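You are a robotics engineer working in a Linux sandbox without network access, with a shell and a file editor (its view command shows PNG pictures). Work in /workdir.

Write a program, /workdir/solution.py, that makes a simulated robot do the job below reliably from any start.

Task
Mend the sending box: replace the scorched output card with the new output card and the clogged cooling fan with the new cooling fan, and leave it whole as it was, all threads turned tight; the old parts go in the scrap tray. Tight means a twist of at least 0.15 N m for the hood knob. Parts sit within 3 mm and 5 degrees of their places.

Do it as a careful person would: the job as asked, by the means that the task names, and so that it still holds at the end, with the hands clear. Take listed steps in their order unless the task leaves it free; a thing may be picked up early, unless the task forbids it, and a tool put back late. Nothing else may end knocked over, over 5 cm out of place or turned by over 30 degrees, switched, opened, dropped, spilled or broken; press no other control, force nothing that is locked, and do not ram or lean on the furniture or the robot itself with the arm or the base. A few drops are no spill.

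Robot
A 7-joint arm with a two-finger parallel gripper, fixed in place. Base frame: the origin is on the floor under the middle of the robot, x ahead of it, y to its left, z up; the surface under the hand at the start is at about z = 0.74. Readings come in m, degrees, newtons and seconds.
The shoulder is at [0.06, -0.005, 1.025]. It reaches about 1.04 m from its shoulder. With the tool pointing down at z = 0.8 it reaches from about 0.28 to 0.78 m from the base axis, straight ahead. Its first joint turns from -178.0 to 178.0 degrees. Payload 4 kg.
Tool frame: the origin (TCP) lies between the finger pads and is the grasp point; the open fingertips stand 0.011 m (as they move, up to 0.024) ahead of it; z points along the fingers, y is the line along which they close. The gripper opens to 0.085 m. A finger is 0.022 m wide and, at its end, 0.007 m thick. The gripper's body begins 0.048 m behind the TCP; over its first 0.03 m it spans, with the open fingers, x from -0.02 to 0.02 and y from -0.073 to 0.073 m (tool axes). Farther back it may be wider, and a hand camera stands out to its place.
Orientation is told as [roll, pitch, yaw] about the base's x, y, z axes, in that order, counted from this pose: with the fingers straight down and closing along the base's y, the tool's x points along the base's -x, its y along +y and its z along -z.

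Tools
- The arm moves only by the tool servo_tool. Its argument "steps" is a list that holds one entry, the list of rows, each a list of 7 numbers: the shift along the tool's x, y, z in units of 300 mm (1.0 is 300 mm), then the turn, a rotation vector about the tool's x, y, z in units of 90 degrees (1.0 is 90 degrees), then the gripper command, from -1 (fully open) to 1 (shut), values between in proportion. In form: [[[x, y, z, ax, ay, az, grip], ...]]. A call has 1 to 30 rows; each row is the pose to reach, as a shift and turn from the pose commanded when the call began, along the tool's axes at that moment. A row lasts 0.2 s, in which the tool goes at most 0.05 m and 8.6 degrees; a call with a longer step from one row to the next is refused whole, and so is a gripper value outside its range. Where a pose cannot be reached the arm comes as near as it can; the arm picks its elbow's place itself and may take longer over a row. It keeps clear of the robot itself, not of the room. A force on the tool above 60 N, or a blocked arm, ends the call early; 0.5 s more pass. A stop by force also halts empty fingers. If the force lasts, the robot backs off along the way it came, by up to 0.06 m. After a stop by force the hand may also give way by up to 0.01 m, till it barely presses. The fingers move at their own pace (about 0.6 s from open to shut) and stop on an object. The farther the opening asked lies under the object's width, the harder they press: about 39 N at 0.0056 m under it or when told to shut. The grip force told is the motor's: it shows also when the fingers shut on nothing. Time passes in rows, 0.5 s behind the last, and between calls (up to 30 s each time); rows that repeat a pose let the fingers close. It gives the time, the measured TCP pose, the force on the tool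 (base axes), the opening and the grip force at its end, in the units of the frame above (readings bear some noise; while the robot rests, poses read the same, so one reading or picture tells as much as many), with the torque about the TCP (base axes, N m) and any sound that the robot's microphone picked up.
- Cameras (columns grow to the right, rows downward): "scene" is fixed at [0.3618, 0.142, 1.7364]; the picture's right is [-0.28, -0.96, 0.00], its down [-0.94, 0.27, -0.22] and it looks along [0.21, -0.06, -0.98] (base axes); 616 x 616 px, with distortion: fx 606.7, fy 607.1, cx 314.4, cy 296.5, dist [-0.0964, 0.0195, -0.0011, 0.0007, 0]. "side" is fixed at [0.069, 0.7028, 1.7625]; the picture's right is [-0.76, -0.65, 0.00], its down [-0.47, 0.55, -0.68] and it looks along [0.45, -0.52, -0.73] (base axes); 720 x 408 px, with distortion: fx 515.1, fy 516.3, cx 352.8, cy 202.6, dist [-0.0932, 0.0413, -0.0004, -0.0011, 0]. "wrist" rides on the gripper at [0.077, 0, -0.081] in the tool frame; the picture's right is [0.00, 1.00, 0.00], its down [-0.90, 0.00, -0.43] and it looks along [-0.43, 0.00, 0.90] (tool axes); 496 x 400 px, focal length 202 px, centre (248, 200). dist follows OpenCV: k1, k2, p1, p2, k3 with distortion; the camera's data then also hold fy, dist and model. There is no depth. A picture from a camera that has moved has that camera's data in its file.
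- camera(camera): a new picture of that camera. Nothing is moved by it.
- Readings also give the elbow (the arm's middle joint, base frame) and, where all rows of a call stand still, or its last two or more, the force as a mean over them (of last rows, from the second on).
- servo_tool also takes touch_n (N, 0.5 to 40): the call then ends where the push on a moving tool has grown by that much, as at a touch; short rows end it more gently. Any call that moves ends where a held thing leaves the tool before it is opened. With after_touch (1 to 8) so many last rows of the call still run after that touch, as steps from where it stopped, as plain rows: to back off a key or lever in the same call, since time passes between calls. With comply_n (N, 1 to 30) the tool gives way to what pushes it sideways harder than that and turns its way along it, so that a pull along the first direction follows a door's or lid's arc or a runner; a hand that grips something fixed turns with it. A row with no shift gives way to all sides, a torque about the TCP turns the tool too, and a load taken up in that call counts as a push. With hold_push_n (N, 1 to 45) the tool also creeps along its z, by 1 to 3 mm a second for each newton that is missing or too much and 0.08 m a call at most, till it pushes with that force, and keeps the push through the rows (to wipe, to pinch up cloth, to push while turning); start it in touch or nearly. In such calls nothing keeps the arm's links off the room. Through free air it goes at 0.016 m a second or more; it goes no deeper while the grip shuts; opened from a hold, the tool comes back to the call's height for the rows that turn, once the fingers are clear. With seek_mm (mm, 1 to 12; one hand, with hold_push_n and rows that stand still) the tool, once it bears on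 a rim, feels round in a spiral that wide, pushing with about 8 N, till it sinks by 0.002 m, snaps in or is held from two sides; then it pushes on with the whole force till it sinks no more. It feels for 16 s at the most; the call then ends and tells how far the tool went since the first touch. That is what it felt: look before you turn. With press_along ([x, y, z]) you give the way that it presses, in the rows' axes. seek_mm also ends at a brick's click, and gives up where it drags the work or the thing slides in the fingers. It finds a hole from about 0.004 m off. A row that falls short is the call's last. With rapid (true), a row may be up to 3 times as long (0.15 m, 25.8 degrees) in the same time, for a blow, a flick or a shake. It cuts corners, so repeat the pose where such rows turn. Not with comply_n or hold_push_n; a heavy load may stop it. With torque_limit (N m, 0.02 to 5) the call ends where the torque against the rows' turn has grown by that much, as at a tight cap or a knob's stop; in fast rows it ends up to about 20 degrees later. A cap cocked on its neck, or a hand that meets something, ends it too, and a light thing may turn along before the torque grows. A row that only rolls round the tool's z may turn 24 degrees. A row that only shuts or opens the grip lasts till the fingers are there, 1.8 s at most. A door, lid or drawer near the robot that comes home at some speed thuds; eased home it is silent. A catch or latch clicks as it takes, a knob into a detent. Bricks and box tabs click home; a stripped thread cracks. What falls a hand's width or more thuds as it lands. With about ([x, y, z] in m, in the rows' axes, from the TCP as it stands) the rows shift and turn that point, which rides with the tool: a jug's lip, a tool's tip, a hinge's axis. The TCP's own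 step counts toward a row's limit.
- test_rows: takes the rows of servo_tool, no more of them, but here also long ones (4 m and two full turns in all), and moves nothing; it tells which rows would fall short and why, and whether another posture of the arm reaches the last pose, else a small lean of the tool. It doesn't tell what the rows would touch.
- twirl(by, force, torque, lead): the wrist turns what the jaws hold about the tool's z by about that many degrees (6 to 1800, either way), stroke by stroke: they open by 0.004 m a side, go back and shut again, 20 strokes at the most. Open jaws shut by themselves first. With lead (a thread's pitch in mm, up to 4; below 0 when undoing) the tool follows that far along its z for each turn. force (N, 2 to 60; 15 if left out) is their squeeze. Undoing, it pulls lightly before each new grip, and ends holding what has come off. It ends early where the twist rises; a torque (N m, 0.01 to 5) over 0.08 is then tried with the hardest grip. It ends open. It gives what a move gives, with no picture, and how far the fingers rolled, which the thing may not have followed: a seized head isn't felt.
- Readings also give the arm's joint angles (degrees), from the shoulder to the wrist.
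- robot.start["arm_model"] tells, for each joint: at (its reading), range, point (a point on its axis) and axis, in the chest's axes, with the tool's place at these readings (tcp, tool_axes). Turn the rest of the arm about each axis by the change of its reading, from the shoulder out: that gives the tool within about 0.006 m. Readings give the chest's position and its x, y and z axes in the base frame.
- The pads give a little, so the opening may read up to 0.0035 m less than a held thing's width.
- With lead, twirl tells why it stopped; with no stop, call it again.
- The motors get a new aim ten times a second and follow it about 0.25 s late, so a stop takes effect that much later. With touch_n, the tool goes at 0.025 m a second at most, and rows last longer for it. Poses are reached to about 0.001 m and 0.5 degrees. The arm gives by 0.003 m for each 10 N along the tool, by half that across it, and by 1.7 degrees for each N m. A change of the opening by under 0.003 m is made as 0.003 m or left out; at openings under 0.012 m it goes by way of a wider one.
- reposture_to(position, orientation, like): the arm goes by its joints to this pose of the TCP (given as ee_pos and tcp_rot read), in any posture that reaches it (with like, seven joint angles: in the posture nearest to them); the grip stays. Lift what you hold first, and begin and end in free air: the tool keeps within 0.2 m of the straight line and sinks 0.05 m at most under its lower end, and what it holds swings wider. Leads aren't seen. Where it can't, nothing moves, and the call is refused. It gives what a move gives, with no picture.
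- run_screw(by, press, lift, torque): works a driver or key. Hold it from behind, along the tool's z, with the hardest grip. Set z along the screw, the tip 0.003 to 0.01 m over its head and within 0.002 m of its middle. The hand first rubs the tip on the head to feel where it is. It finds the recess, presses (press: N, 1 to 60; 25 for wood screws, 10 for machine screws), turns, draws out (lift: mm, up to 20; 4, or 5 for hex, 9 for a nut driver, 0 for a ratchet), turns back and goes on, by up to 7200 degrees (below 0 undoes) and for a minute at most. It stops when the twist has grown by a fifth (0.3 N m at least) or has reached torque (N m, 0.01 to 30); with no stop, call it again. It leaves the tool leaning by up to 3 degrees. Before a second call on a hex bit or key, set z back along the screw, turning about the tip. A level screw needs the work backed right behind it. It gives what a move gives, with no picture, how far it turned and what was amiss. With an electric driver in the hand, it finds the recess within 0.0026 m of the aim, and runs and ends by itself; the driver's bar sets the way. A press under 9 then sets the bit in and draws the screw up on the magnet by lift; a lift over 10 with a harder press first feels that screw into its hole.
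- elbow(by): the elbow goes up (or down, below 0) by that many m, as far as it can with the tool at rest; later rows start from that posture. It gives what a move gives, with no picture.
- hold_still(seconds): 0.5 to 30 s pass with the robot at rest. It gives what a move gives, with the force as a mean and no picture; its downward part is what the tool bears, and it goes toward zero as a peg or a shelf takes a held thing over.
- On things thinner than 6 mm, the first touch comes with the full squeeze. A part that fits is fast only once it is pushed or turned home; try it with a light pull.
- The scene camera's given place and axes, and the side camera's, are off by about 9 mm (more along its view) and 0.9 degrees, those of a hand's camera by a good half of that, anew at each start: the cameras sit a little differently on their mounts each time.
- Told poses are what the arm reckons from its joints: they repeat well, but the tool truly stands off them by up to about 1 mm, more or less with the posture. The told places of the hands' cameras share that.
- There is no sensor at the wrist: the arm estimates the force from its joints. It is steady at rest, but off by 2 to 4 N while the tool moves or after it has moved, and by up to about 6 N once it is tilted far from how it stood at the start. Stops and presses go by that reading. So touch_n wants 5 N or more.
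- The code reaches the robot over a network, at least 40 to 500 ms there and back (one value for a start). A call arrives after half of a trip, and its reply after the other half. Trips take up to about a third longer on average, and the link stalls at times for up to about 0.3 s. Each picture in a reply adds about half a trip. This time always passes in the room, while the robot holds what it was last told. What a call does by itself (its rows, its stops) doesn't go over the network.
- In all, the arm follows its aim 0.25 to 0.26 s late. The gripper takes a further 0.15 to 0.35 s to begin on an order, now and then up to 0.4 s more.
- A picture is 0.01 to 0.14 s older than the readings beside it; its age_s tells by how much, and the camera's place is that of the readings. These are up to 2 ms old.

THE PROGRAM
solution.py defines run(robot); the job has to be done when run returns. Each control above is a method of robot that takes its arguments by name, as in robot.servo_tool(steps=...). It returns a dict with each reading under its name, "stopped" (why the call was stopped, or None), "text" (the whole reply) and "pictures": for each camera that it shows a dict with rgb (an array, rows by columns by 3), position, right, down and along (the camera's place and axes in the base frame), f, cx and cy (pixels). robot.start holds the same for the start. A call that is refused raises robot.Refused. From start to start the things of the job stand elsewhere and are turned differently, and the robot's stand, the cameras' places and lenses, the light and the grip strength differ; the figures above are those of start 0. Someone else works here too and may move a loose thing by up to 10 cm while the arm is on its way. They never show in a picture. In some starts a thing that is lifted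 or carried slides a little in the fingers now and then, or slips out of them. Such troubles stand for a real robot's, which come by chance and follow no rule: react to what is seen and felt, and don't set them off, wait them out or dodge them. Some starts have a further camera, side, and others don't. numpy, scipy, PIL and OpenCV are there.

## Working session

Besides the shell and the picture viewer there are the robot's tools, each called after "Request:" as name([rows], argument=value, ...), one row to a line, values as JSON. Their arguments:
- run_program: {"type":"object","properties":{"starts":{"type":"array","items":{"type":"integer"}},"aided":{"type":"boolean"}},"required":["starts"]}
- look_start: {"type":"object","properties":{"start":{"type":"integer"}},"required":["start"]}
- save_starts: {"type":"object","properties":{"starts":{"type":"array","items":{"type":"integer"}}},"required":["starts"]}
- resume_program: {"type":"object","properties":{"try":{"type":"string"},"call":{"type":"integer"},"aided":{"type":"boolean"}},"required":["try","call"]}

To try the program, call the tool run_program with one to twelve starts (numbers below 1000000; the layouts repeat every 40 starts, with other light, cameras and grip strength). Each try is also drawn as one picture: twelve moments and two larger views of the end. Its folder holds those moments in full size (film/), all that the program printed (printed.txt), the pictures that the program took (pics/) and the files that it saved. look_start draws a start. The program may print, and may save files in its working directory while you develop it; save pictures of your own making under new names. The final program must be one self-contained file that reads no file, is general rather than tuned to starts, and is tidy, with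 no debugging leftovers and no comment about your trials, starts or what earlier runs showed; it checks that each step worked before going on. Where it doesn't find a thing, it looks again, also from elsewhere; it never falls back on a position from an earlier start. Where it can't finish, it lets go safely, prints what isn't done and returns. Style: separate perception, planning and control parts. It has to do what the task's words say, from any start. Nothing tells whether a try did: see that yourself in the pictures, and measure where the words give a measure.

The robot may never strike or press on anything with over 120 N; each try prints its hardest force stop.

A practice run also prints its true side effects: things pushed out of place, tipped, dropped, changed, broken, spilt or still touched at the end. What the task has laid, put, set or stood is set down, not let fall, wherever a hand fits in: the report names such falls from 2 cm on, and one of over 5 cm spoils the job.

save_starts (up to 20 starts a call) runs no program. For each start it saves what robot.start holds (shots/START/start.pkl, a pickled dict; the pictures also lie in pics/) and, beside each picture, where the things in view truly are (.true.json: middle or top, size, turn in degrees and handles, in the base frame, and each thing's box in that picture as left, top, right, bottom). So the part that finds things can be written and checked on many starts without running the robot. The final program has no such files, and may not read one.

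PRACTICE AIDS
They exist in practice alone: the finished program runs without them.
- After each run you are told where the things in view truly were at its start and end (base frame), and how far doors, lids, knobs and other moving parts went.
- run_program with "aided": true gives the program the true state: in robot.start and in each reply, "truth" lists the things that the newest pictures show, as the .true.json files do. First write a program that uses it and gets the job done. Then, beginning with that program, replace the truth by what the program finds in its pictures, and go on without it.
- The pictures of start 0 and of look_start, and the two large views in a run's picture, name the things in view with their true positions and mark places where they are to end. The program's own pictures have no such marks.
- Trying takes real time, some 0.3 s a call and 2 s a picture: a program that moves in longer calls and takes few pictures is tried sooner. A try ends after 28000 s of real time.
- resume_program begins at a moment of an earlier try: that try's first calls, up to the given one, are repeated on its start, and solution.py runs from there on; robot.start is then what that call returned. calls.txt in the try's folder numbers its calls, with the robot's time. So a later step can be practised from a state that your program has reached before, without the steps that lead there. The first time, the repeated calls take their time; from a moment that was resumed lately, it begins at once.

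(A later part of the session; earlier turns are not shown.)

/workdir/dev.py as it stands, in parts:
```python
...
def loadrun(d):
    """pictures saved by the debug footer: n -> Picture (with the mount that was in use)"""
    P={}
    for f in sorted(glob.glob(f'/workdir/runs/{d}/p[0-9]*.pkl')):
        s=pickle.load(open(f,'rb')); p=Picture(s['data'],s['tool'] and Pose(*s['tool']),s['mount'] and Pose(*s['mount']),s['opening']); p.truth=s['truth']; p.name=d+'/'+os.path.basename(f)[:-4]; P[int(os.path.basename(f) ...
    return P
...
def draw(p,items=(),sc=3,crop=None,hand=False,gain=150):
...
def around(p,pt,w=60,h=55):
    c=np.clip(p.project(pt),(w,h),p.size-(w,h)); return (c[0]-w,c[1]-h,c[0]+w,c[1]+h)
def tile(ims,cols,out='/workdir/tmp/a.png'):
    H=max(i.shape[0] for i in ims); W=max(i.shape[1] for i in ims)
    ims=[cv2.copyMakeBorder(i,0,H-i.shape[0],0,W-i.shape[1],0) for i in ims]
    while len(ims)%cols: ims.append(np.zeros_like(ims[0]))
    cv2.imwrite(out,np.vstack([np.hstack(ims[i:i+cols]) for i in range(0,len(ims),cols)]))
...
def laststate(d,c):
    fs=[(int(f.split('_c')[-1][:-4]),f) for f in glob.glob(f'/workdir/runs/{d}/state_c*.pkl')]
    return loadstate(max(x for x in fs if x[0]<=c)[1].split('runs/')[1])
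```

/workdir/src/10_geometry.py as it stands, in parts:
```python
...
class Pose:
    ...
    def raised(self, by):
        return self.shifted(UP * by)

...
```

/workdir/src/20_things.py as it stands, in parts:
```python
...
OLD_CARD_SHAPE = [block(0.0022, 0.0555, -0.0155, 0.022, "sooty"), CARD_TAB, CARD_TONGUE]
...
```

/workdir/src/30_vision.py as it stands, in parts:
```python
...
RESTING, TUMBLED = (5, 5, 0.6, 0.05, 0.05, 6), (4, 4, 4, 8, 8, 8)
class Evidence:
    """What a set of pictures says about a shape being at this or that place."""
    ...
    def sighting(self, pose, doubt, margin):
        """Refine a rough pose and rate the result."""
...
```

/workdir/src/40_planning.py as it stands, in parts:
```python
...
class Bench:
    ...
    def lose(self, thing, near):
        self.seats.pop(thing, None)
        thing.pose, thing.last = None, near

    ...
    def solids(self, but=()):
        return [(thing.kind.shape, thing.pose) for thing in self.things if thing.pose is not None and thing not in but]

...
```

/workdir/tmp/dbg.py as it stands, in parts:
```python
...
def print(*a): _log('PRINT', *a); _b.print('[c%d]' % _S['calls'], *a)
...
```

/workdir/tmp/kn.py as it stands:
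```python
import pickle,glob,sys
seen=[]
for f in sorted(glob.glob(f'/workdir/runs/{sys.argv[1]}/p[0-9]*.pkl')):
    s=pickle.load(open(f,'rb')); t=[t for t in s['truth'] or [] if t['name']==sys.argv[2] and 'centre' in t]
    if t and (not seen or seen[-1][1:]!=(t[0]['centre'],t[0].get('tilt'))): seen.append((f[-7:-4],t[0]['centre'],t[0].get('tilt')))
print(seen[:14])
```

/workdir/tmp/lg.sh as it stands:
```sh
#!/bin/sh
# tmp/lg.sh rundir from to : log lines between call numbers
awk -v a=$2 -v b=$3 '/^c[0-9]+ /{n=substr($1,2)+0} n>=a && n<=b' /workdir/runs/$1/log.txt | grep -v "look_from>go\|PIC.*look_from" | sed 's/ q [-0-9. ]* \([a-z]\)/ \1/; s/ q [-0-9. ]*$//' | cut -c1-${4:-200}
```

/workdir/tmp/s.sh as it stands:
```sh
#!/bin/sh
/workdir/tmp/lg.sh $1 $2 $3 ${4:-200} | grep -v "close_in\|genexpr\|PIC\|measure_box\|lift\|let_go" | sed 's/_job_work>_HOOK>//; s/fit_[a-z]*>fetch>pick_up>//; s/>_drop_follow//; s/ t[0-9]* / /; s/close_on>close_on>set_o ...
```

```bash
cd /workdir && tmp/s.sh 039_start78 64 106 190; ./py tmp/kn.py 039_start78 'scorched output card'; echo; tmp/s.sh 039_start83 146 215 190
```

```text
c65 scrap>pick_up>take>close [0.5488, 0.1257, 0.8111] [0.0, 0.1, -90.0] F [0.9, 0.8, 0.1] w 0.008 28.0
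c67 scrap>go [0.5489, 0.1254, 0.9094] [0.0, 0.1, -90.1] F [2.2, -0.7, -1.1] w 0.008 27.6
INJECT drop scorched card 5 30 [548.7 125.3 875.4] y-180.0 t0.1
c68 scrap>go [0.5488, 0.1252, 0.9083] [0.0, 0.1, -90.0] F [1.5, -0.2, 0.1] w 0.016 0.1
c69 scrap>go [0.552, 0.1116, 0.9091] [0.0, -0.9, -94.2] F [0.6, 1.3, 2.3] w 0.0 22.1
PRINT put the scorched card in the scrap tray: injected drop of scorched card
    search OLD_CARD [465.4 -84.5 742.7] y-142.8 t84.0 score 0.34 supp 0.08
    search_tumbled OLD_CARD [469.2 -76.5 767.5] y-118.3 t54.8 score 0.59 supp 0.40
    fit review [ 407.7 -155.8  739.1] y-179.7 t0.8 x [ 0.54  0.11 -0.31  0.13  0.59 -0.13] supp 0.01 n 369
    search HOOD [ 421.1 -222.1  739.5] y-1.0 t0.1 score 0.62 supp 0.84
    search OLD_CARD [ 484.9 -106.1  742.8] y169.2 t84.0 score 0.07 supp 0.14
    search OLD_CARD [ 474.3 -105.   742.6] y147.9 t84.0 score 0.11 supp 0.19
    search_tumbled OLD_CARD [ 466.8 -137.1  769.2] y71.0 t161.9 score 0.56 supp 0.68
    plan_move scorched card None
    plan_move scorched card None
    plan_rescue scorched card w 56/70 dislike 82 yaw -114 lean [-43.12  -1.52]
c92 scrap>pick_up>go [0.4429, -0.1077, 0.868] [2.1, 0.5, 170.4] F [1.2, -0.1, 1.3] w 0.0703 0.1
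c93 scrap>pick_up>go [0.4651, -0.0879, 0.8216] [22.6, -37.8, -122.3] F [0.2, -3.0, -0.1] w 0.0703 0.1
PRINT put the scorched card in the scrap tray: the scorched card or something near it is no longer where it was
    search OLD_CARD [ 478.1 -131.3  742.7] y-179.5 t84.0 score 0.32 supp 0.34
    search OLD_CARD [ 479.2 -168.3  742.8] y175.7 t84.0 score 0.39 supp 0.38
    search_tumbled OLD_CARD [ 479.4 -174.6  771.7] y-142.7 t70.2 score 0.69 supp 0.55
    plan_move scorched card None
    plan_move scorched card None
    plan_rescue scorched card None
PRINT put the scorched card in the scrap tray: there is no way to grip the scorched card
[('016', [0.549, 0.126, 0.779], 0), ('021', [0.549, 0.127, 0.783], 4)]

c146 go [0.6324, 0.2057, 0.8003] [-0.3, -34.0, -83.9] F [-0.6, -0.5, 0.2] w 0.0684 0.1
PRINT fit the new card: the new card or something near it is no longer where it was
    search NEW_CARD [653.2 144.4 765.8] y103.8 t0.0 score 0.39 supp 0.14
    search NEW_CARD [649.6 143.4 765.9] y102.4 t0.0 score 0.24 supp 0.11
    search_tumbled NEW_CARD [659.9 125.7 751.8] y73.6 t85.6 score 0.37 supp 0.19
    search NEW_CARD [670.6 114.2 743.5] y93.7 t84.0 score 0.87 supp 0.95
    search_tumbled NEW_CARD [670.6 114.2 743.7] y89.4 t83.6 score 0.87 supp 0.95
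    search NEW_CARD [670.4 113.8 742.8] y93.6 t84.0 score 1.00 supp 0.97
    search NEW_CARD [670.5 113.9 743. ] y93.7 t84.0 score 0.92 supp 0.96
    search_tumbled NEW_CARD [670.5 113.9 743. ] y-85.6 t83.8 score 0.91 supp 0.97
    plan_move new card None
    plan_move new card w 56/68 dislike 125 yaw 94 lean [1.   0.07]
c180 go [0.6699, 0.1207, 0.8055] [0.4, -1.0, 93.4] F [0.0, -0.3, 1.4] w 0.0679 0.1
c185 take>close [0.6705, 0.1217, 0.7607] [-0.1, -0.9, 93.9] F [-0.4, -0.3, 0.5] w 0.056 29.4
c187 lower>go [0.395, 0.0442, 0.8089] [0.3, -34.9, 90.1] F [0.2, -1.9, 0.4] w 0.056 29.9
c188 lower>feel [0.3953, 0.0443, 0.7757] [0.3, -34.9, 90.1] F [-0.5, -0.6, 0.8] w 0.056 29.6 TOUCH
    height_over 1.8 off [-0.99  0.06]
    search NEW_CARD [395.2  40.4 743.1] y91.1 t84.0 score 0.97 supp 0.99
    plan_move new card None
    plan_move new card w 56/68 dislike 125 yaw 91 lean [1.   0.02]
c196 go [0.3955, 0.0471, 0.8483] [-0.1, 0.0, 145.5] F [-1.5, -0.9, 0.6] w 0.0679 0.0
c197 go [0.3945, 0.0478, 0.8058] [0.2, -0.8, 91.3] F [0.4, -1.5, 1.0] w 0.0679 0.0
c202 take>close [0.3951, 0.0477, 0.7603] [0.1, -1.2, 91.3] F [0.4, -1.2, -0.1] w 0.056 29.9
c204 lower>go [0.3951, 0.0438, 0.8084] [-0.3, -35.2, 90.1] F [-1.8, 0.1, 0.7] w 0.056 29.6
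c205 lower>feel [0.3957, 0.0439, 0.7733] [-0.3, -35.2, 90.1] F [0.2, -1.3, 0.8] w 0.056 30.0 TOUCH
    height_over -0.4 off [ 0.51 -0.52]
    search NEW_CARD [397.   49.5 742.8] y85.7 t84.0 score 0.98 supp 1.00
    plan_move new card None
    plan_move new card w 56/68 dislike 125 yaw 86 lean [ 1.   -0.08]
c213 go [0.3973, 0.0538, 0.8484] [-0.3, -0.1, 147.2] F [-0.9, -0.7, 0.8] w 0.0679 0.1
c214 go [0.3974, 0.0564, 0.805] [0.2, -1.0, 85.8] F [-0.3, -1.5, 0.5] w 0.0679 0.0
```

```bash
cd /workdir && tmp/s.sh 039_start86 256 262 190; tmp/s.sh 039_start86 283 294 190;  tmp/s.sh 039_start86 314 325 190; ./py tmp/kn.py 039_start86 'cooling fan'; for d in 85 86; do grep -h "plan_move new card" runs/039_start$d/log.txt; grep "push_card_home" runs/039_start$d/log.txt | sed 's/>_drop_follow//;s/fit_part>push_card_home>//' | cut -c1-100 | sed -n '1p;$p'; grep -c "push_card_home>press" runs/039_start$d/log.txt; done; for d in runs/033_*; do grep -A1 "push_card_home>feel" $d/log.txt | grep height_over | awk '{printf "%s ", $2}'; grep "push_card_home.*snap" $d/log.txt | sed 's/.*F \[\(.*\)\] w.*/\1/' | awk '{printf "F%s; ", $3}'; done
```

```text
c260 take>close [0.4836, 0.1969, 0.7875] [0.1, 0.1, 171.2] F [0.5, -0.5, 2.1] w 0.05 28.8
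c262 fit_part>hover>go [0.4832, 0.1971, 0.9055] [-0.1, -0.2, 171.2] F [-1.2, -0.7, -0.6] w 0.0383 1.8 heard: thud | the held thing left the tool
PRINT fit the new fan: the held thing slipped out of the fingers
    search NEW_FAN [485.5 196.  765.2] y81.0 t0.0 score 0.90 supp 0.98
    search_tumbled NEW_FAN [485.5 196.  765.1] y80.9 t0.3 score 0.89 supp 0.98
    plan_move new fan w 50/66 dislike 2 yaw 171 lean [-0.  0.]
c285 go [0.485, 0.1954, 0.833] [0.0, -0.2, 171.0] F [-0.8, -1.0, 0.9] w 0.0659 0.1
c290 take>close [0.4858, 0.1962, 0.7882] [0.0, -0.2, 171.0] F [0.3, -0.6, 1.1] w 0.05 28.7
c292 fit_part>hover>go [0.6717, -0.0332, 0.8476] [-0.2, -0.4, 90.5] F [-0.3, -0.1, -0.6] w 0.05 29.2
    pose_in_hand NEW_FAN [-0.2 -0.1 23.2] moved [-0.13 -0.12 -0.06] rot [-0.    0.15  0.02] supp 0.46 n 41 spread [0.32 0.52 0.98]
c294 fit_part>measure_grip>go [0.5319, 0.0989, 0.8676] [-0.2, 0.2, 90.4] F [-1.3, -1.4, 0.5] w 0.0219 2.7 the held thing left the tool
PRINT fit the new fan: the held thing slipped out of the fingers
    search NEW_FAN [533.3  63.9 747.5] y92.8 t90.0 score 0.94 supp 0.97
    search_tumbled NEW_FAN [533.   63.9 747.5] y-87.2 t90.0 score 0.94 supp 0.97
    plan_move new fan None
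    plan_move new fan w 50/62 dislike 104 yaw -87 lean [39.95  1.97]
c317 go [0.5354, 0.0172, 0.7978] [0.2, 39.9, -86.9] F [-0.4, -1.7, 0.3] w 0.0624 0.2
c322 take>close [0.5341, 0.0459, 0.7638] [-0.1, 40.1, -87.2] F [-1.5, -0.4, -0.3] w 0.05 28.8
c324 lower>go [0.528, 0.0646, 0.8813] [-0.8, 0.2, 173.9] F [-1.3, -1.6, -0.6] w 0.0356 2.6 heard: thud | the held
PRINT fit the new fan: the held thing slipped out of the fingers
[('001', [0.485, 0.197, 0.765], 0), ('076', [0.487, 0.196, 0.765], 0), ('087', [0.673, -0.034, 0.819], 0), ('088', [0.534, 0.063, 0.747], 90), ('099', [0.354, 0.074, 0.452], 82)]
    plan_move new card w 56/68 dislike 35 yaw -164 lean [ 2.82 -9.59] 0.2s
    plan_move new card w 56/68 dislike 35 yaw -164 lean [ 2.76 -9.61] 0.2s
c126 t530 feel [0.6464, -0.0255, 0.8072] [0.0, 12.7, -179.6] F [1.0, -0.5, 0.6] w 0.0559 34.2 q 0.9 
c133 t539 press [0.6463, -0.0253, 0.8019] [0.1, 12.7, -179.6] F [-3.2, -0.2, 9.4] w 0.0559 33.9 q 0.
7
    plan_move new card w 8/26 dislike 3 yaw -93 lean [0. 0.] 0.2s
    plan_move new card None 0.0s
    plan_move new card None 0.1s
    plan_move new card w 56/68 dislike 95 yaw 145 lean [-19.41 -27.91] 0.5s
c179 t672 feel [0.6279, 0.0758, 0.802] [0.6, -50.2, -0.1] F [1.3, -1.2, -0.3] w 0.0559 29.1 q -27.9 
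c187 t679 press [0.6296, 0.0757, 0.7964] [0.5, -50.7, 0.1] F [0.6, -2.0, 9.9] w 0.0559 28.9 q -27.7 
8
3.8 F8.0; 5.8 F9.3; 4.0 F8.2; 11.4 F0.9; 5.7 F9.0; 5.1 F12.1; 5.5 F9.1; 5.0 F10.0; 5.2 F10.8; 5.6 F9.8; 5.5 F9.9; 7.0 F-1.1; 
```

```bash
cd /workdir && cat > tmp/t.py <<'E'
exec(open('/workdir/dev.py').read())
P=loadrun('039_start78'); b,reach,survey=laststate('039_start78',66)
seat=b.old_card.pose; b.lose(b.old_card,seat)
ims=[]
for n in (16,17,21,22,23,24):
    p=P[n]; ims.append(draw(p,[],4,around(p,seat.p,40,36),gain=170))
tile(ims,3)
for g in ((16,17),(21,22,23,24)):
  ps=[P[n] for n in g]
  for shape in (OLD_CARD_SHAPE,OLD_CARD_SHAPE[:2]):
    ev=Evidence(ps,shape,b.solids([b.old_card]))
    for dz in (0,.004):
        s=ev.sighting(seat.raised(dz),TUMBLED,.003); print(g,len(shape),dz,(s.pose.p-seat.p)*1e3,round(s.pose.tilt,1),round(s.score,2),round(s.support,2))
E
./py tmp/t.py
```

```text
(16, 17) 3 0 [ 0.519  0.012 -2.802] 0.8 0.6 1.0
(16, 17) 3 0.004 [0.87  0.08  1.724] 1.9 0.61 0.73
(16, 17) 2 0 [ 0.519  0.012 -2.802] 0.8 0.83 1.0
(16, 17) 2 0.004 [0.87  0.08  1.724] 1.9 0.85 0.73
(21, 22, 23, 24) 3 0 [-0.461  0.309  0.885] 7.6 0.52 0.81
(21, 22, 23, 24) 3 0.004 [-0.398  0.419  1.97 ] 8.0 0.53 0.79
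(21, 22, 23, 24) 2 0 [-0.461  0.309  0.885] 7.6 0.72 0.81
(21, 22, 23, 24) 2 0.004 [-0.398  0.419  1.97 ] 8.0 0.73 0.8
```

View /workdir/tmp/a.png

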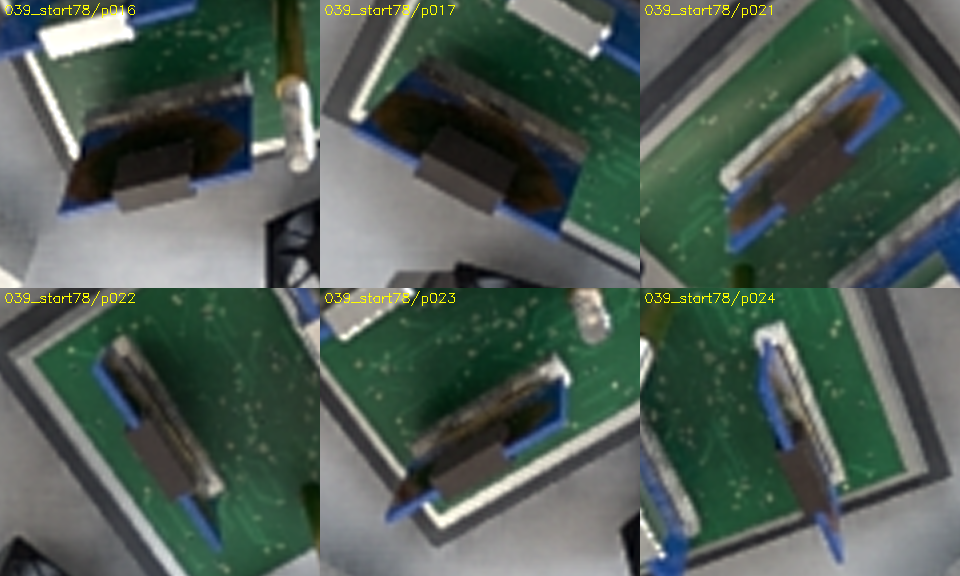

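```bash
cd /workdir && wc -l src/*.py && cat build.sh
```

```text
    27 src/00_head.py
   204 src/10_geometry.py
   153 src/20_things.py
   401 src/30_vision.py
   103 src/35_scene.py
   321 src/40_planning.py
   143 src/50_control.py
   340 src/55_hand.py
   327 src/60_job.py
  2019 total
#!/bin/sh
# ./build.sh [dbg [extra files]] -> solution.py
cd /workdir; cat src/*.py > solution.py
if [ "$1" = dbg ]; then shift; cat tmp/dbg.py "$@" >> solution.py; fi
python3 -m py_compile solution.py && wc -l solution.py
```

```bash
cd /workdir && cat src/00_head.py src/10_geometry.py src/20_things.py
```

```text
"""Mend the sending box: swap the scorched output card and the clogged cooling fan.

The parts of this file: geometry, the things of the job, perception, planning, control, and the
job itself, which strings them together and checks each step. Lengths are in m, angles in degrees.
"""
import functools
import itertools
from collections import namedtuple

import cv2
import numpy as np
from scipy import ndimage
from scipy.spatial.transform import Rotation


class Trouble(Exception):
    """A step did not work; it may be tried again."""


class Dropped(Trouble):
    """The held thing has left the hand."""


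class GiveUp(Exception):
    """The job cannot be taken further."""


# ======================================================================
# Geometry
# ======================================================================

UP = np.array([0.0, 0.0, 1.0])
FINGERS_DOWN = np.diag([-1.0, 1.0, -1.0])


def vec(*values):
    return np.array(values, dtype=float)


def unit(v):
    return v / max(np.linalg.norm(v), 1e-12)


def wrap(angle, period=360.0):
    return (angle + period / 2) % period - period / 2


def turn(rotvec):
    """Rotation matrix of a rotation vector in degrees."""
    return Rotation.from_rotvec(rotvec, degrees=True).as_matrix()


def rotvec(matrix):
    return Rotation.from_matrix(matrix).as_rotvec(degrees=True)


def about_z(angle):
    return turn([0.0, 0.0, angle])


def toward(direction):
    return vec(np.cos(np.radians(direction)), np.sin(np.radians(direction)), 0.0)


def heading(v):
    return float(np.degrees(np.arctan2(v[1], v[0])))


def angle_between(a, b):
    return float(np.degrees(np.arccos(np.clip(unit(a) @ unit(b), -1.0, 1.0))))


def ramp(value, zero, one):
    return np.clip((value - zero) / (one - zero), 0.0, 1.0)


def disc(centre, radius, step):
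    """Level grid of points round a centre."""
    line = np.arange(-round(radius / step), round(radius / step) + 1) * step
    offsets = np.stack(np.meshgrid(line, line, [0.0]), axis=-1).reshape(-1, 3)
    return centre + offsets[np.linalg.norm(offsets, axis=1) <= radius + 1e-9]


class Pose:
    """A rigid placement: origin p and axes R (as columns)."""

    def __init__(self, p=(0.0, 0.0, 0.0), R=None):
        self.p = np.array(p, dtype=float)
        self.R = np.eye(3) if R is None else np.array(R, dtype=float)

    def __matmul__(self, other):
        return Pose(self.p + self.R @ other.p, self.R @ other.R)

    def inverse(self):
        return Pose(-self.R.T @ self.p, self.R.T)

    def to_world(self, points):
        return np.asarray(points, dtype=float) @ self.R.T + self.p

    def to_local(self, points):
        return (np.asarray(points, dtype=float) - self.p) @ self.R

    def shifted(self, by):
        return Pose(self.p + by, self.R)

    def raised(self, by):
        return self.shifted(UP * by)

    def at_height(self, z):
        return self.raised(z - self.p[2])

    def nudged(self, step):
        """The pose after a step: a shift in mm, then a turn about its own origin."""
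        return Pose(self.p + np.asarray(step[:3]) / 1000, turn(step[3:]) @ self.R)

    def ahead(self, by):
        return self.shifted(self.R[:, 2] * by)

    def gap(self, other):
        """Distance (m) and angle (degrees) to another pose."""
        return (float(np.linalg.norm(other.p - self.p)),
                float(np.linalg.norm(rotvec(self.R.T @ other.R))))

    @property
    def yaw(self):
        return heading(self.R[:, 0])

    @property
    def tilt(self):
        return angle_between(self.R[:, 2], UP)


def standing(p, yaw=0.0):
    return Pose(p, about_z(yaw))


def hand_pose(p, yaw, lean=(0.0, 0.0)):
    """Tool pose with the fingers down, turned by yaw and then tipped by a level rotation vector."""
    return Pose(p, turn([lean[0], lean[1], 0.0]) @ about_z(yaw) @ FINGERS_DOWN)


def lean_toward(direction, angle):
    """Level rotation vector that swings the fingertips toward a compass direction (degrees)."""
    return angle * vec(np.sin(np.radians(direction)), -np.cos(np.radians(direction)))


def yaw_and_lean(pose):
    fingers = pose.R[:, 2]
    lean = lean_toward(heading(fingers), angle_between(fingers, -UP))
    upright = turn([-lean[0], -lean[1], 0.0]) @ pose.R @ FINGERS_DOWN
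    return heading(upright[:, 0]), lean


class Prism:
    """An upright convex prism; colour names what tells it from its surroundings in a picture."""

    def __init__(self, corners, low, high, colour=None):
        corners = np.asarray(corners, dtype=float)
        count = len(corners)
        sides = np.roll(corners, -1, axis=0) - corners
        outward = np.c_[sides[:, 1], -sides[:, 0], np.zeros(count)]
        outward /= np.linalg.norm(outward, axis=1, keepdims=True)
        self.colour = colour
        self.points = np.r_[np.c_[corners, np.full(count, low)], np.c_[corners, np.full(count, high)]]
        self.centre = self.points.mean(axis=0)
        self.half = np.ptp(self.points, axis=0) / 2
        self.normals = np.r_[outward, [-UP, UP]]
        self.offsets = np.r_[np.sum(outward[:, :2] * corners, axis=1), -low, high]
        edges = []
        for i in range(count):
            j = (i + 1) % count
            edges += [(i, j, i, count), (count + i, count + j, i, count + 1), (j, count + j, i, j)]
        self.ends, self.faces = np.hsplit(np.array(edges), 2)

    def rim(self, eyes):
        """Which edges bound the prism as seen from an eye, or from each of several."""
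        facing = eyes @ self.normals.T > self.offsets
        return facing[..., self.faces[:, 0]] != facing[..., self.faces[:, 1]]

    def along_edges(self, counts):
        """So many evenly spread points on each edge, and the edge that each lies on."""
        edge = np.repeat(np.arange(len(counts)), counts)
        share = (np.arange(len(edge)) - (np.cumsum(counts) - counts)[edge] + 0.5) / counts[edge]
        start, end = self.points[self.ends[edge, 0]], self.points[self.ends[edge, 1]]
        return start + (end - start) * share[:, None], edge

    def grown(self, points, by):
        """Where points of the prism would lie if it were larger on all sides."""
        return self.centre + (points - self.centre) * np.maximum(self.half + by, 0.0) / self.half

    def skin(self, spacing):
        """Points all over the prism's faces."""
        lines = [np.linspace(-1, 1, int(2 * half / spacing) + 2) for half in self.half]
        grid = np.stack(np.meshgrid(*lines), axis=-1).reshape(-1, 3)
        rays = grid[np.abs(grid).max(axis=1) == 1] * self.half
        return self.centre + rays / (rays @ self.normals.T / (self.offsets - self.normals @ self.centre)).max(axis=1)[:, None]

    def hides(self, eye, points, margin=0.0):
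        """Which of the points lie in or behind the prism as seen from eye."""
        room = self.offsets + margin - self.normals @ eye
        rate = (points - eye) @ self.normals.T
        crossing = room / np.where(np.abs(rate) < 1e-12, 1e-12, rate)
        enter = np.where(rate <= -1e-12, crossing, 0.0).max(axis=1)
        leave = np.where(rate > -1e-12, crossing, 1.0).min(axis=1)
        return np.maximum(enter, 0.0) < np.minimum(leave, 1.0)

    def distance(self, points):
        """A lower bound of each point's distance to the prism, negative inside."""
        return (points @ self.normals.T - self.offsets).max(axis=1)


def block(width, length, low, high, colour=None, at=(0.0, 0.0)):
    corners = vec((-1, -1), (1, -1), (1, 1), (-1, 1)) * (width / 2, length / 2) + at
    return Prism(corners, low, high, colour)


def rounded_block(width, length, low, high, radius, colour):
    x, y = width / 2, length / 2
    half = vec((radius - x, -y), (x - radius, -y), (x, radius - y), (x, y - radius))
    return Prism(np.r_[half, -half], low, high, colour)


def cylinder(radius, low, high, colour=None, sides=24):
    angles = np.arange(sides) * 2 * np.pi / sides
    return Prism(radius * np.c_[np.cos(angles), np.sin(angles)], low, high, colour)


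def corners_of(shape, pose):
    return pose.to_world(np.vstack([part.points for part in shape]))


# ======================================================================
# The things of the job and the hand: shapes, ways to rest, ways to be held
# ======================================================================

BENCH_LEVEL = 0.74

# How a thing can rest: its axes, its origin's height over the support, the yaw after which it
# looks the same, and the shape that shows of it.
Rest = namedtuple("Rest", "axes height period shape")

# A family of grips: the direction of closing in the thing's frame, its width there, the room that
# the open jaws leave, the height of the point that the pads centre on, how far the fingertips may
# reach past that point (mm, the best first), the leans about the closing line, its dislike, and
# whether it will do for fitting the thing.
Hold = namedtuple("Hold", "across width room pivot depths leans cost firm", defaults=(True,))


class Kind:
    """A kind of thing.

    grain is the step in which it is sought, turns leave it as it was, and lays are the attitudes
    in which it may be set down, each with its dislike.
    """

    def __init__(self, shape, rests, grain, holds=(), turns=(np.eye(3),), lays=((0, np.eye(3)),)):
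        self.shape, self.rests, self.grain = shape, rests, grain
        self.holds, self.turns, self.lays = holds, turns, lays


class Thing:
    """One thing, where it is believed to be, and where it last was if it is lost."""

    def __init__(self, name, kind):
        self.name, self.kind, self.pose, self.last = name, kind, None, None


def leans_up_to(limit):
    return tuple(range(-limit, limit + 1, 10))


def either_way(*leans):
    return (*leans, *(-lean for lean in leans))


UPRIGHT = np.eye(3)
HALF_TURNS = (UPRIGHT, about_z(180))

# The box's frame: the origin is under the post, y points to the end with the cards.
CARD_SLOTS = [Pose((x, 0.046, 0.0385)) for x in (-0.026, 0.026)]
FAN_SOCKET = Pose((0.0, -0.062, 0.040))
HOOD_SEAT = Pose((0.0, 0.0, 0.007))
KNOB_SEAT = Pose((0.0, 0.0, 0.0955))
BOX_SHAPE = [block(0.1277, 0.1877, 0.0, 0.0065, "dark"),
             block(0.0994, 0.0996, 0.0148, 0.015, "green", (0.0, 0.032)),
             block(0.0577, 0.0219, 0.015, 0.0286, "black", FAN_SOCKET.p[:2]),
             block(0.112, 0.172, 0.0065, 0.0148),
             cylinder(0.004, 0.015, 0.096, sides=8),
             *[block(0.0092, 0.0545, 0.015, 0.023, at=slot.p[:2]) for slot in CARD_SLOTS],
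             *[block(0.024, 0.011, 0.015, 0.029, at=(x, -0.026)) for x in (-0.033, 0.033)]]
BOX = Kind(BOX_SHAPE, [Rest(UPRIGHT, 0.0, 360, BOX_SHAPE)], 0.005)

CLOSED_SHAPE = [block(0.120, 0.180, 0.007, 0.073, "blue"), block(0.030, 0.100, 0.073, 0.087, "unblue"),
                cylinder(0.0138, 0.087, 0.103, "yellow"), BOX_SHAPE[0]]
CLOSED_BOX = Kind(CLOSED_SHAPE, [Rest(UPRIGHT, 0.0, 180, CLOSED_SHAPE[:3])], 0.008)

HOOD_SHAPE = [block(0.120, 0.180, 0.0, 0.066, "blue"), block(0.030, 0.100, 0.066, 0.080, "unblue")]
HOOD = Kind(HOOD_SHAPE, [Rest(UPRIGHT, 0.0, 180, HOOD_SHAPE)], 0.008,
            [Hold(0, 0.030, 0.011, 0.073, (4,), (0,), 0)])

KNOB_SHAPE = [cylinder(0.0138, -0.0085, 0.0075, "yellow")]
KNOB_HOLDS = [Hold(0, 0.028, 0.011, 0.0, (5,), (0,), 0),
              Hold(0, 0.028, 0.008, 0.0, (5, 2, 0, -2), either_way(15, 30, 45, 60, 120, 135, 150, 165), 20, False)]
KNOB_LAYS = [(dislike, turn([tilt, 0, 0])) for dislike, tilt in ((0, 0), (40, 30), (50, 45), (400, 90), (420, 105))]
ON_EDGE = turn([90, 0, 0])
KNOB = Kind(KNOB_SHAPE, [Rest(UPRIGHT, 0.0085, 1, KNOB_SHAPE), Rest(ON_EDGE, 0.014, 180, KNOB_SHAPE)], 0.003,
            KNOB_HOLDS, [about_z(angle) for angle in range(0, 360, 15)], KNOB_LAYS)

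CARD_TAB = block(0.008, 0.022, 0.0065, 0.0235)
CARD_TONGUE = block(0.002, 0.044, -0.0225, -0.0155, "yellow")
CARD_SHAPE = [block(0.0022, 0.0555, -0.0155, 0.022, "inky"), CARD_TAB, CARD_TONGUE]
CARD_OVER_HOLDER = [block(0.0022, 0.0555, -0.005, 0.022, "inky"), CARD_TAB]
CARD_END_ON = [block(0.0022, 0.0168, -0.0155, 0.022, "inky", (0.0, 0.0194)),
               block(0.0022, 0.0168, 0.0218, 0.022, "inky", (0.0, -0.0194))]
CARD_FLAT = turn([0, 84, 0])
CARD_LAYS = [(dislike, turn([0, tilt, 0])) for dislike, tilt in ((0, 84), (10, 50), (15, 25), (10, 130), (15, 155))]
CARD_HOLDS = [Hold(0, 0.008, 0.009, 0.0145, (6,), leans_up_to(20), 0),
              Hold(0, 0.008, 0.007, 0.0145, (6,), either_way(30, 45, 60, 75, 90, 110), 30),
              Hold(90, 0.056, 0.006, 0.010, (6, 3), leans_up_to(50), 25),
              Hold(90, 0.056, 0.006, 0.001, (0, -2, -3, -4, -5, -6), either_way(40, 50, 60), 40),
              Hold(90, 0.056, 0.006, 0.008, (6, 3, 2.5, 2), either_way(75, 85, 95, 115), 30, False)]
NEW_CARD = Kind(CARD_SHAPE, [Rest(UPRIGHT, 0.0262, 180, CARD_OVER_HOLDER), Rest(CARD_FLAT, 0.0035, 360, CARD_SHAPE)],
                0.003, CARD_HOLDS, HALF_TURNS, CARD_LAYS)
OLD_CARD_SHAPE = [block(0.0022, 0.0555, -0.0155, 0.022, "sooty"), CARD_TAB, CARD_TONGUE]
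OLD_CARD = Kind(OLD_CARD_SHAPE, [Rest(CARD_FLAT, 0.0035, 360, OLD_CARD_SHAPE)], 0.003, CARD_HOLDS, HALF_TURNS, CARD_LAYS)


def fan_kind(colour):
    shape = [block(0.0494, 0.014, -0.025, 0.0247, colour)]
    holds = [Hold(0, 0.050, 0.008, 0.012, (10,), leans_up_to(50), 0),
             Hold(90, 0.015, 0.009, 0.012, (10,), leans_up_to(40), 25),
             Hold(0, 0.050, 0.006, 0.004, (3, 0, -1, -2), either_way(40, 50, 60), 20, False),
             Hold(0, 0.050, 0.006, 0.0, (5, 2), either_way(75, 90), 10, False)]
    turns = [turn([0, angle, 0]) @ flip for angle in (0, 90, 180, 270) for flip in HALF_TURNS]
    return Kind(shape, [Rest(UPRIGHT, 0.025, 180, shape), Rest(ON_EDGE, 0.0075, 90, shape)],
                0.003, holds, turns, [(0, UPRIGHT), (10, ON_EDGE)])


NEW_FAN, OLD_FAN = fan_kind("black"), fan_kind("dusty")
FAN_IN_HAND = fan_kind("dim").shape

HOLDER = Kind([block(0.044, 0.084, 0.0, 0.022)], [], 0.0)
PULLER = Kind([block(0.022, 0.061, 0.046, 0.065), block(0.018, 0.018, 0.014, 0.046), block(0.034, 0.056, 0.0, 0.014)],
              [Rest(UPRIGHT, 0.0, 180, [rounded_block(0.018, 0.059, 0.049, 0.062, 0.003, "red")])], 0.004)
TRAY_FLOOR = 0.004
TRAY = Kind([block(0.170, 0.130, 0.0, TRAY_FLOOR),
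             *[block(0.008, 0.130, 0.0, 0.030, at=(x, 0.0)) for x in (-0.081, 0.081)],
             *[block(0.170, 0.008, 0.0, 0.030, at=(0.0, y)) for y in (-0.061, 0.061)]],
            [Rest(UPRIGHT, 0.0, 180, [rounded_block(0.169, 0.130, 0.004, 0.030, 0.007, "red")])], 0.007)

FULL_OPENING = 0.085
CAMERA_MOUNT = Pose((0.0768, 0.0, -0.0808), turn([0, -25.53, 0]) @ about_z(90))


def fingertip_lead(opening):
    """How far the fingertips stand ahead of the grasp point; they swing forward as they close."""
    return float(np.sqrt(0.05715 ** 2 - (opening / 2 - 0.0053) ** 2)) - 0.0327


def hand_shape(opening):
    """Blocks in the tool frame that enclose the fingers and the gripper's body."""
    tip, half = fingertip_lead(opening), opening / 2
    span = 0.124 + 0.26 * opening
    parts = [block(0.076, span, -0.140, -0.078), block(0.040, span, -0.078, -0.048)]
    for side in (-1, 1):
        for width, thickness, low, high in ((0.022, 0.008, tip - 0.038, tip),
                                            (0.016, 0.018, tip - 0.038, tip - 0.010),
                                            (0.040, 0.032, -0.048, tip - 0.036),
                                            (0.036, 0.052, -0.048, tip - 0.046)):
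            outer = min(half + thickness, span / 2)
            if high > low:
                parts.append(block(width, outer - half, low, high, at=(0.0, side * (half + outer) / 2)))
    return parts


@functools.lru_cache(maxsize=None)
def hand_points(opening_mm):
    """Points in the tool frame all over the hand, its camera and the wrist behind them."""
    body, knuckles, *fingers = hand_shape(opening_mm / 1000)
    camera, wrist = block(0.070, 0.070, -0.125, -0.068, at=(0.068, 0.0)), block(0.09, 0.09, -0.31, -0.14)
    return np.vstack([part.skin(0.005) for part in fingers] + [knuckles.skin(0.008)]
                     + [part.skin(0.014) for part in (body, camera, wrist)])
```

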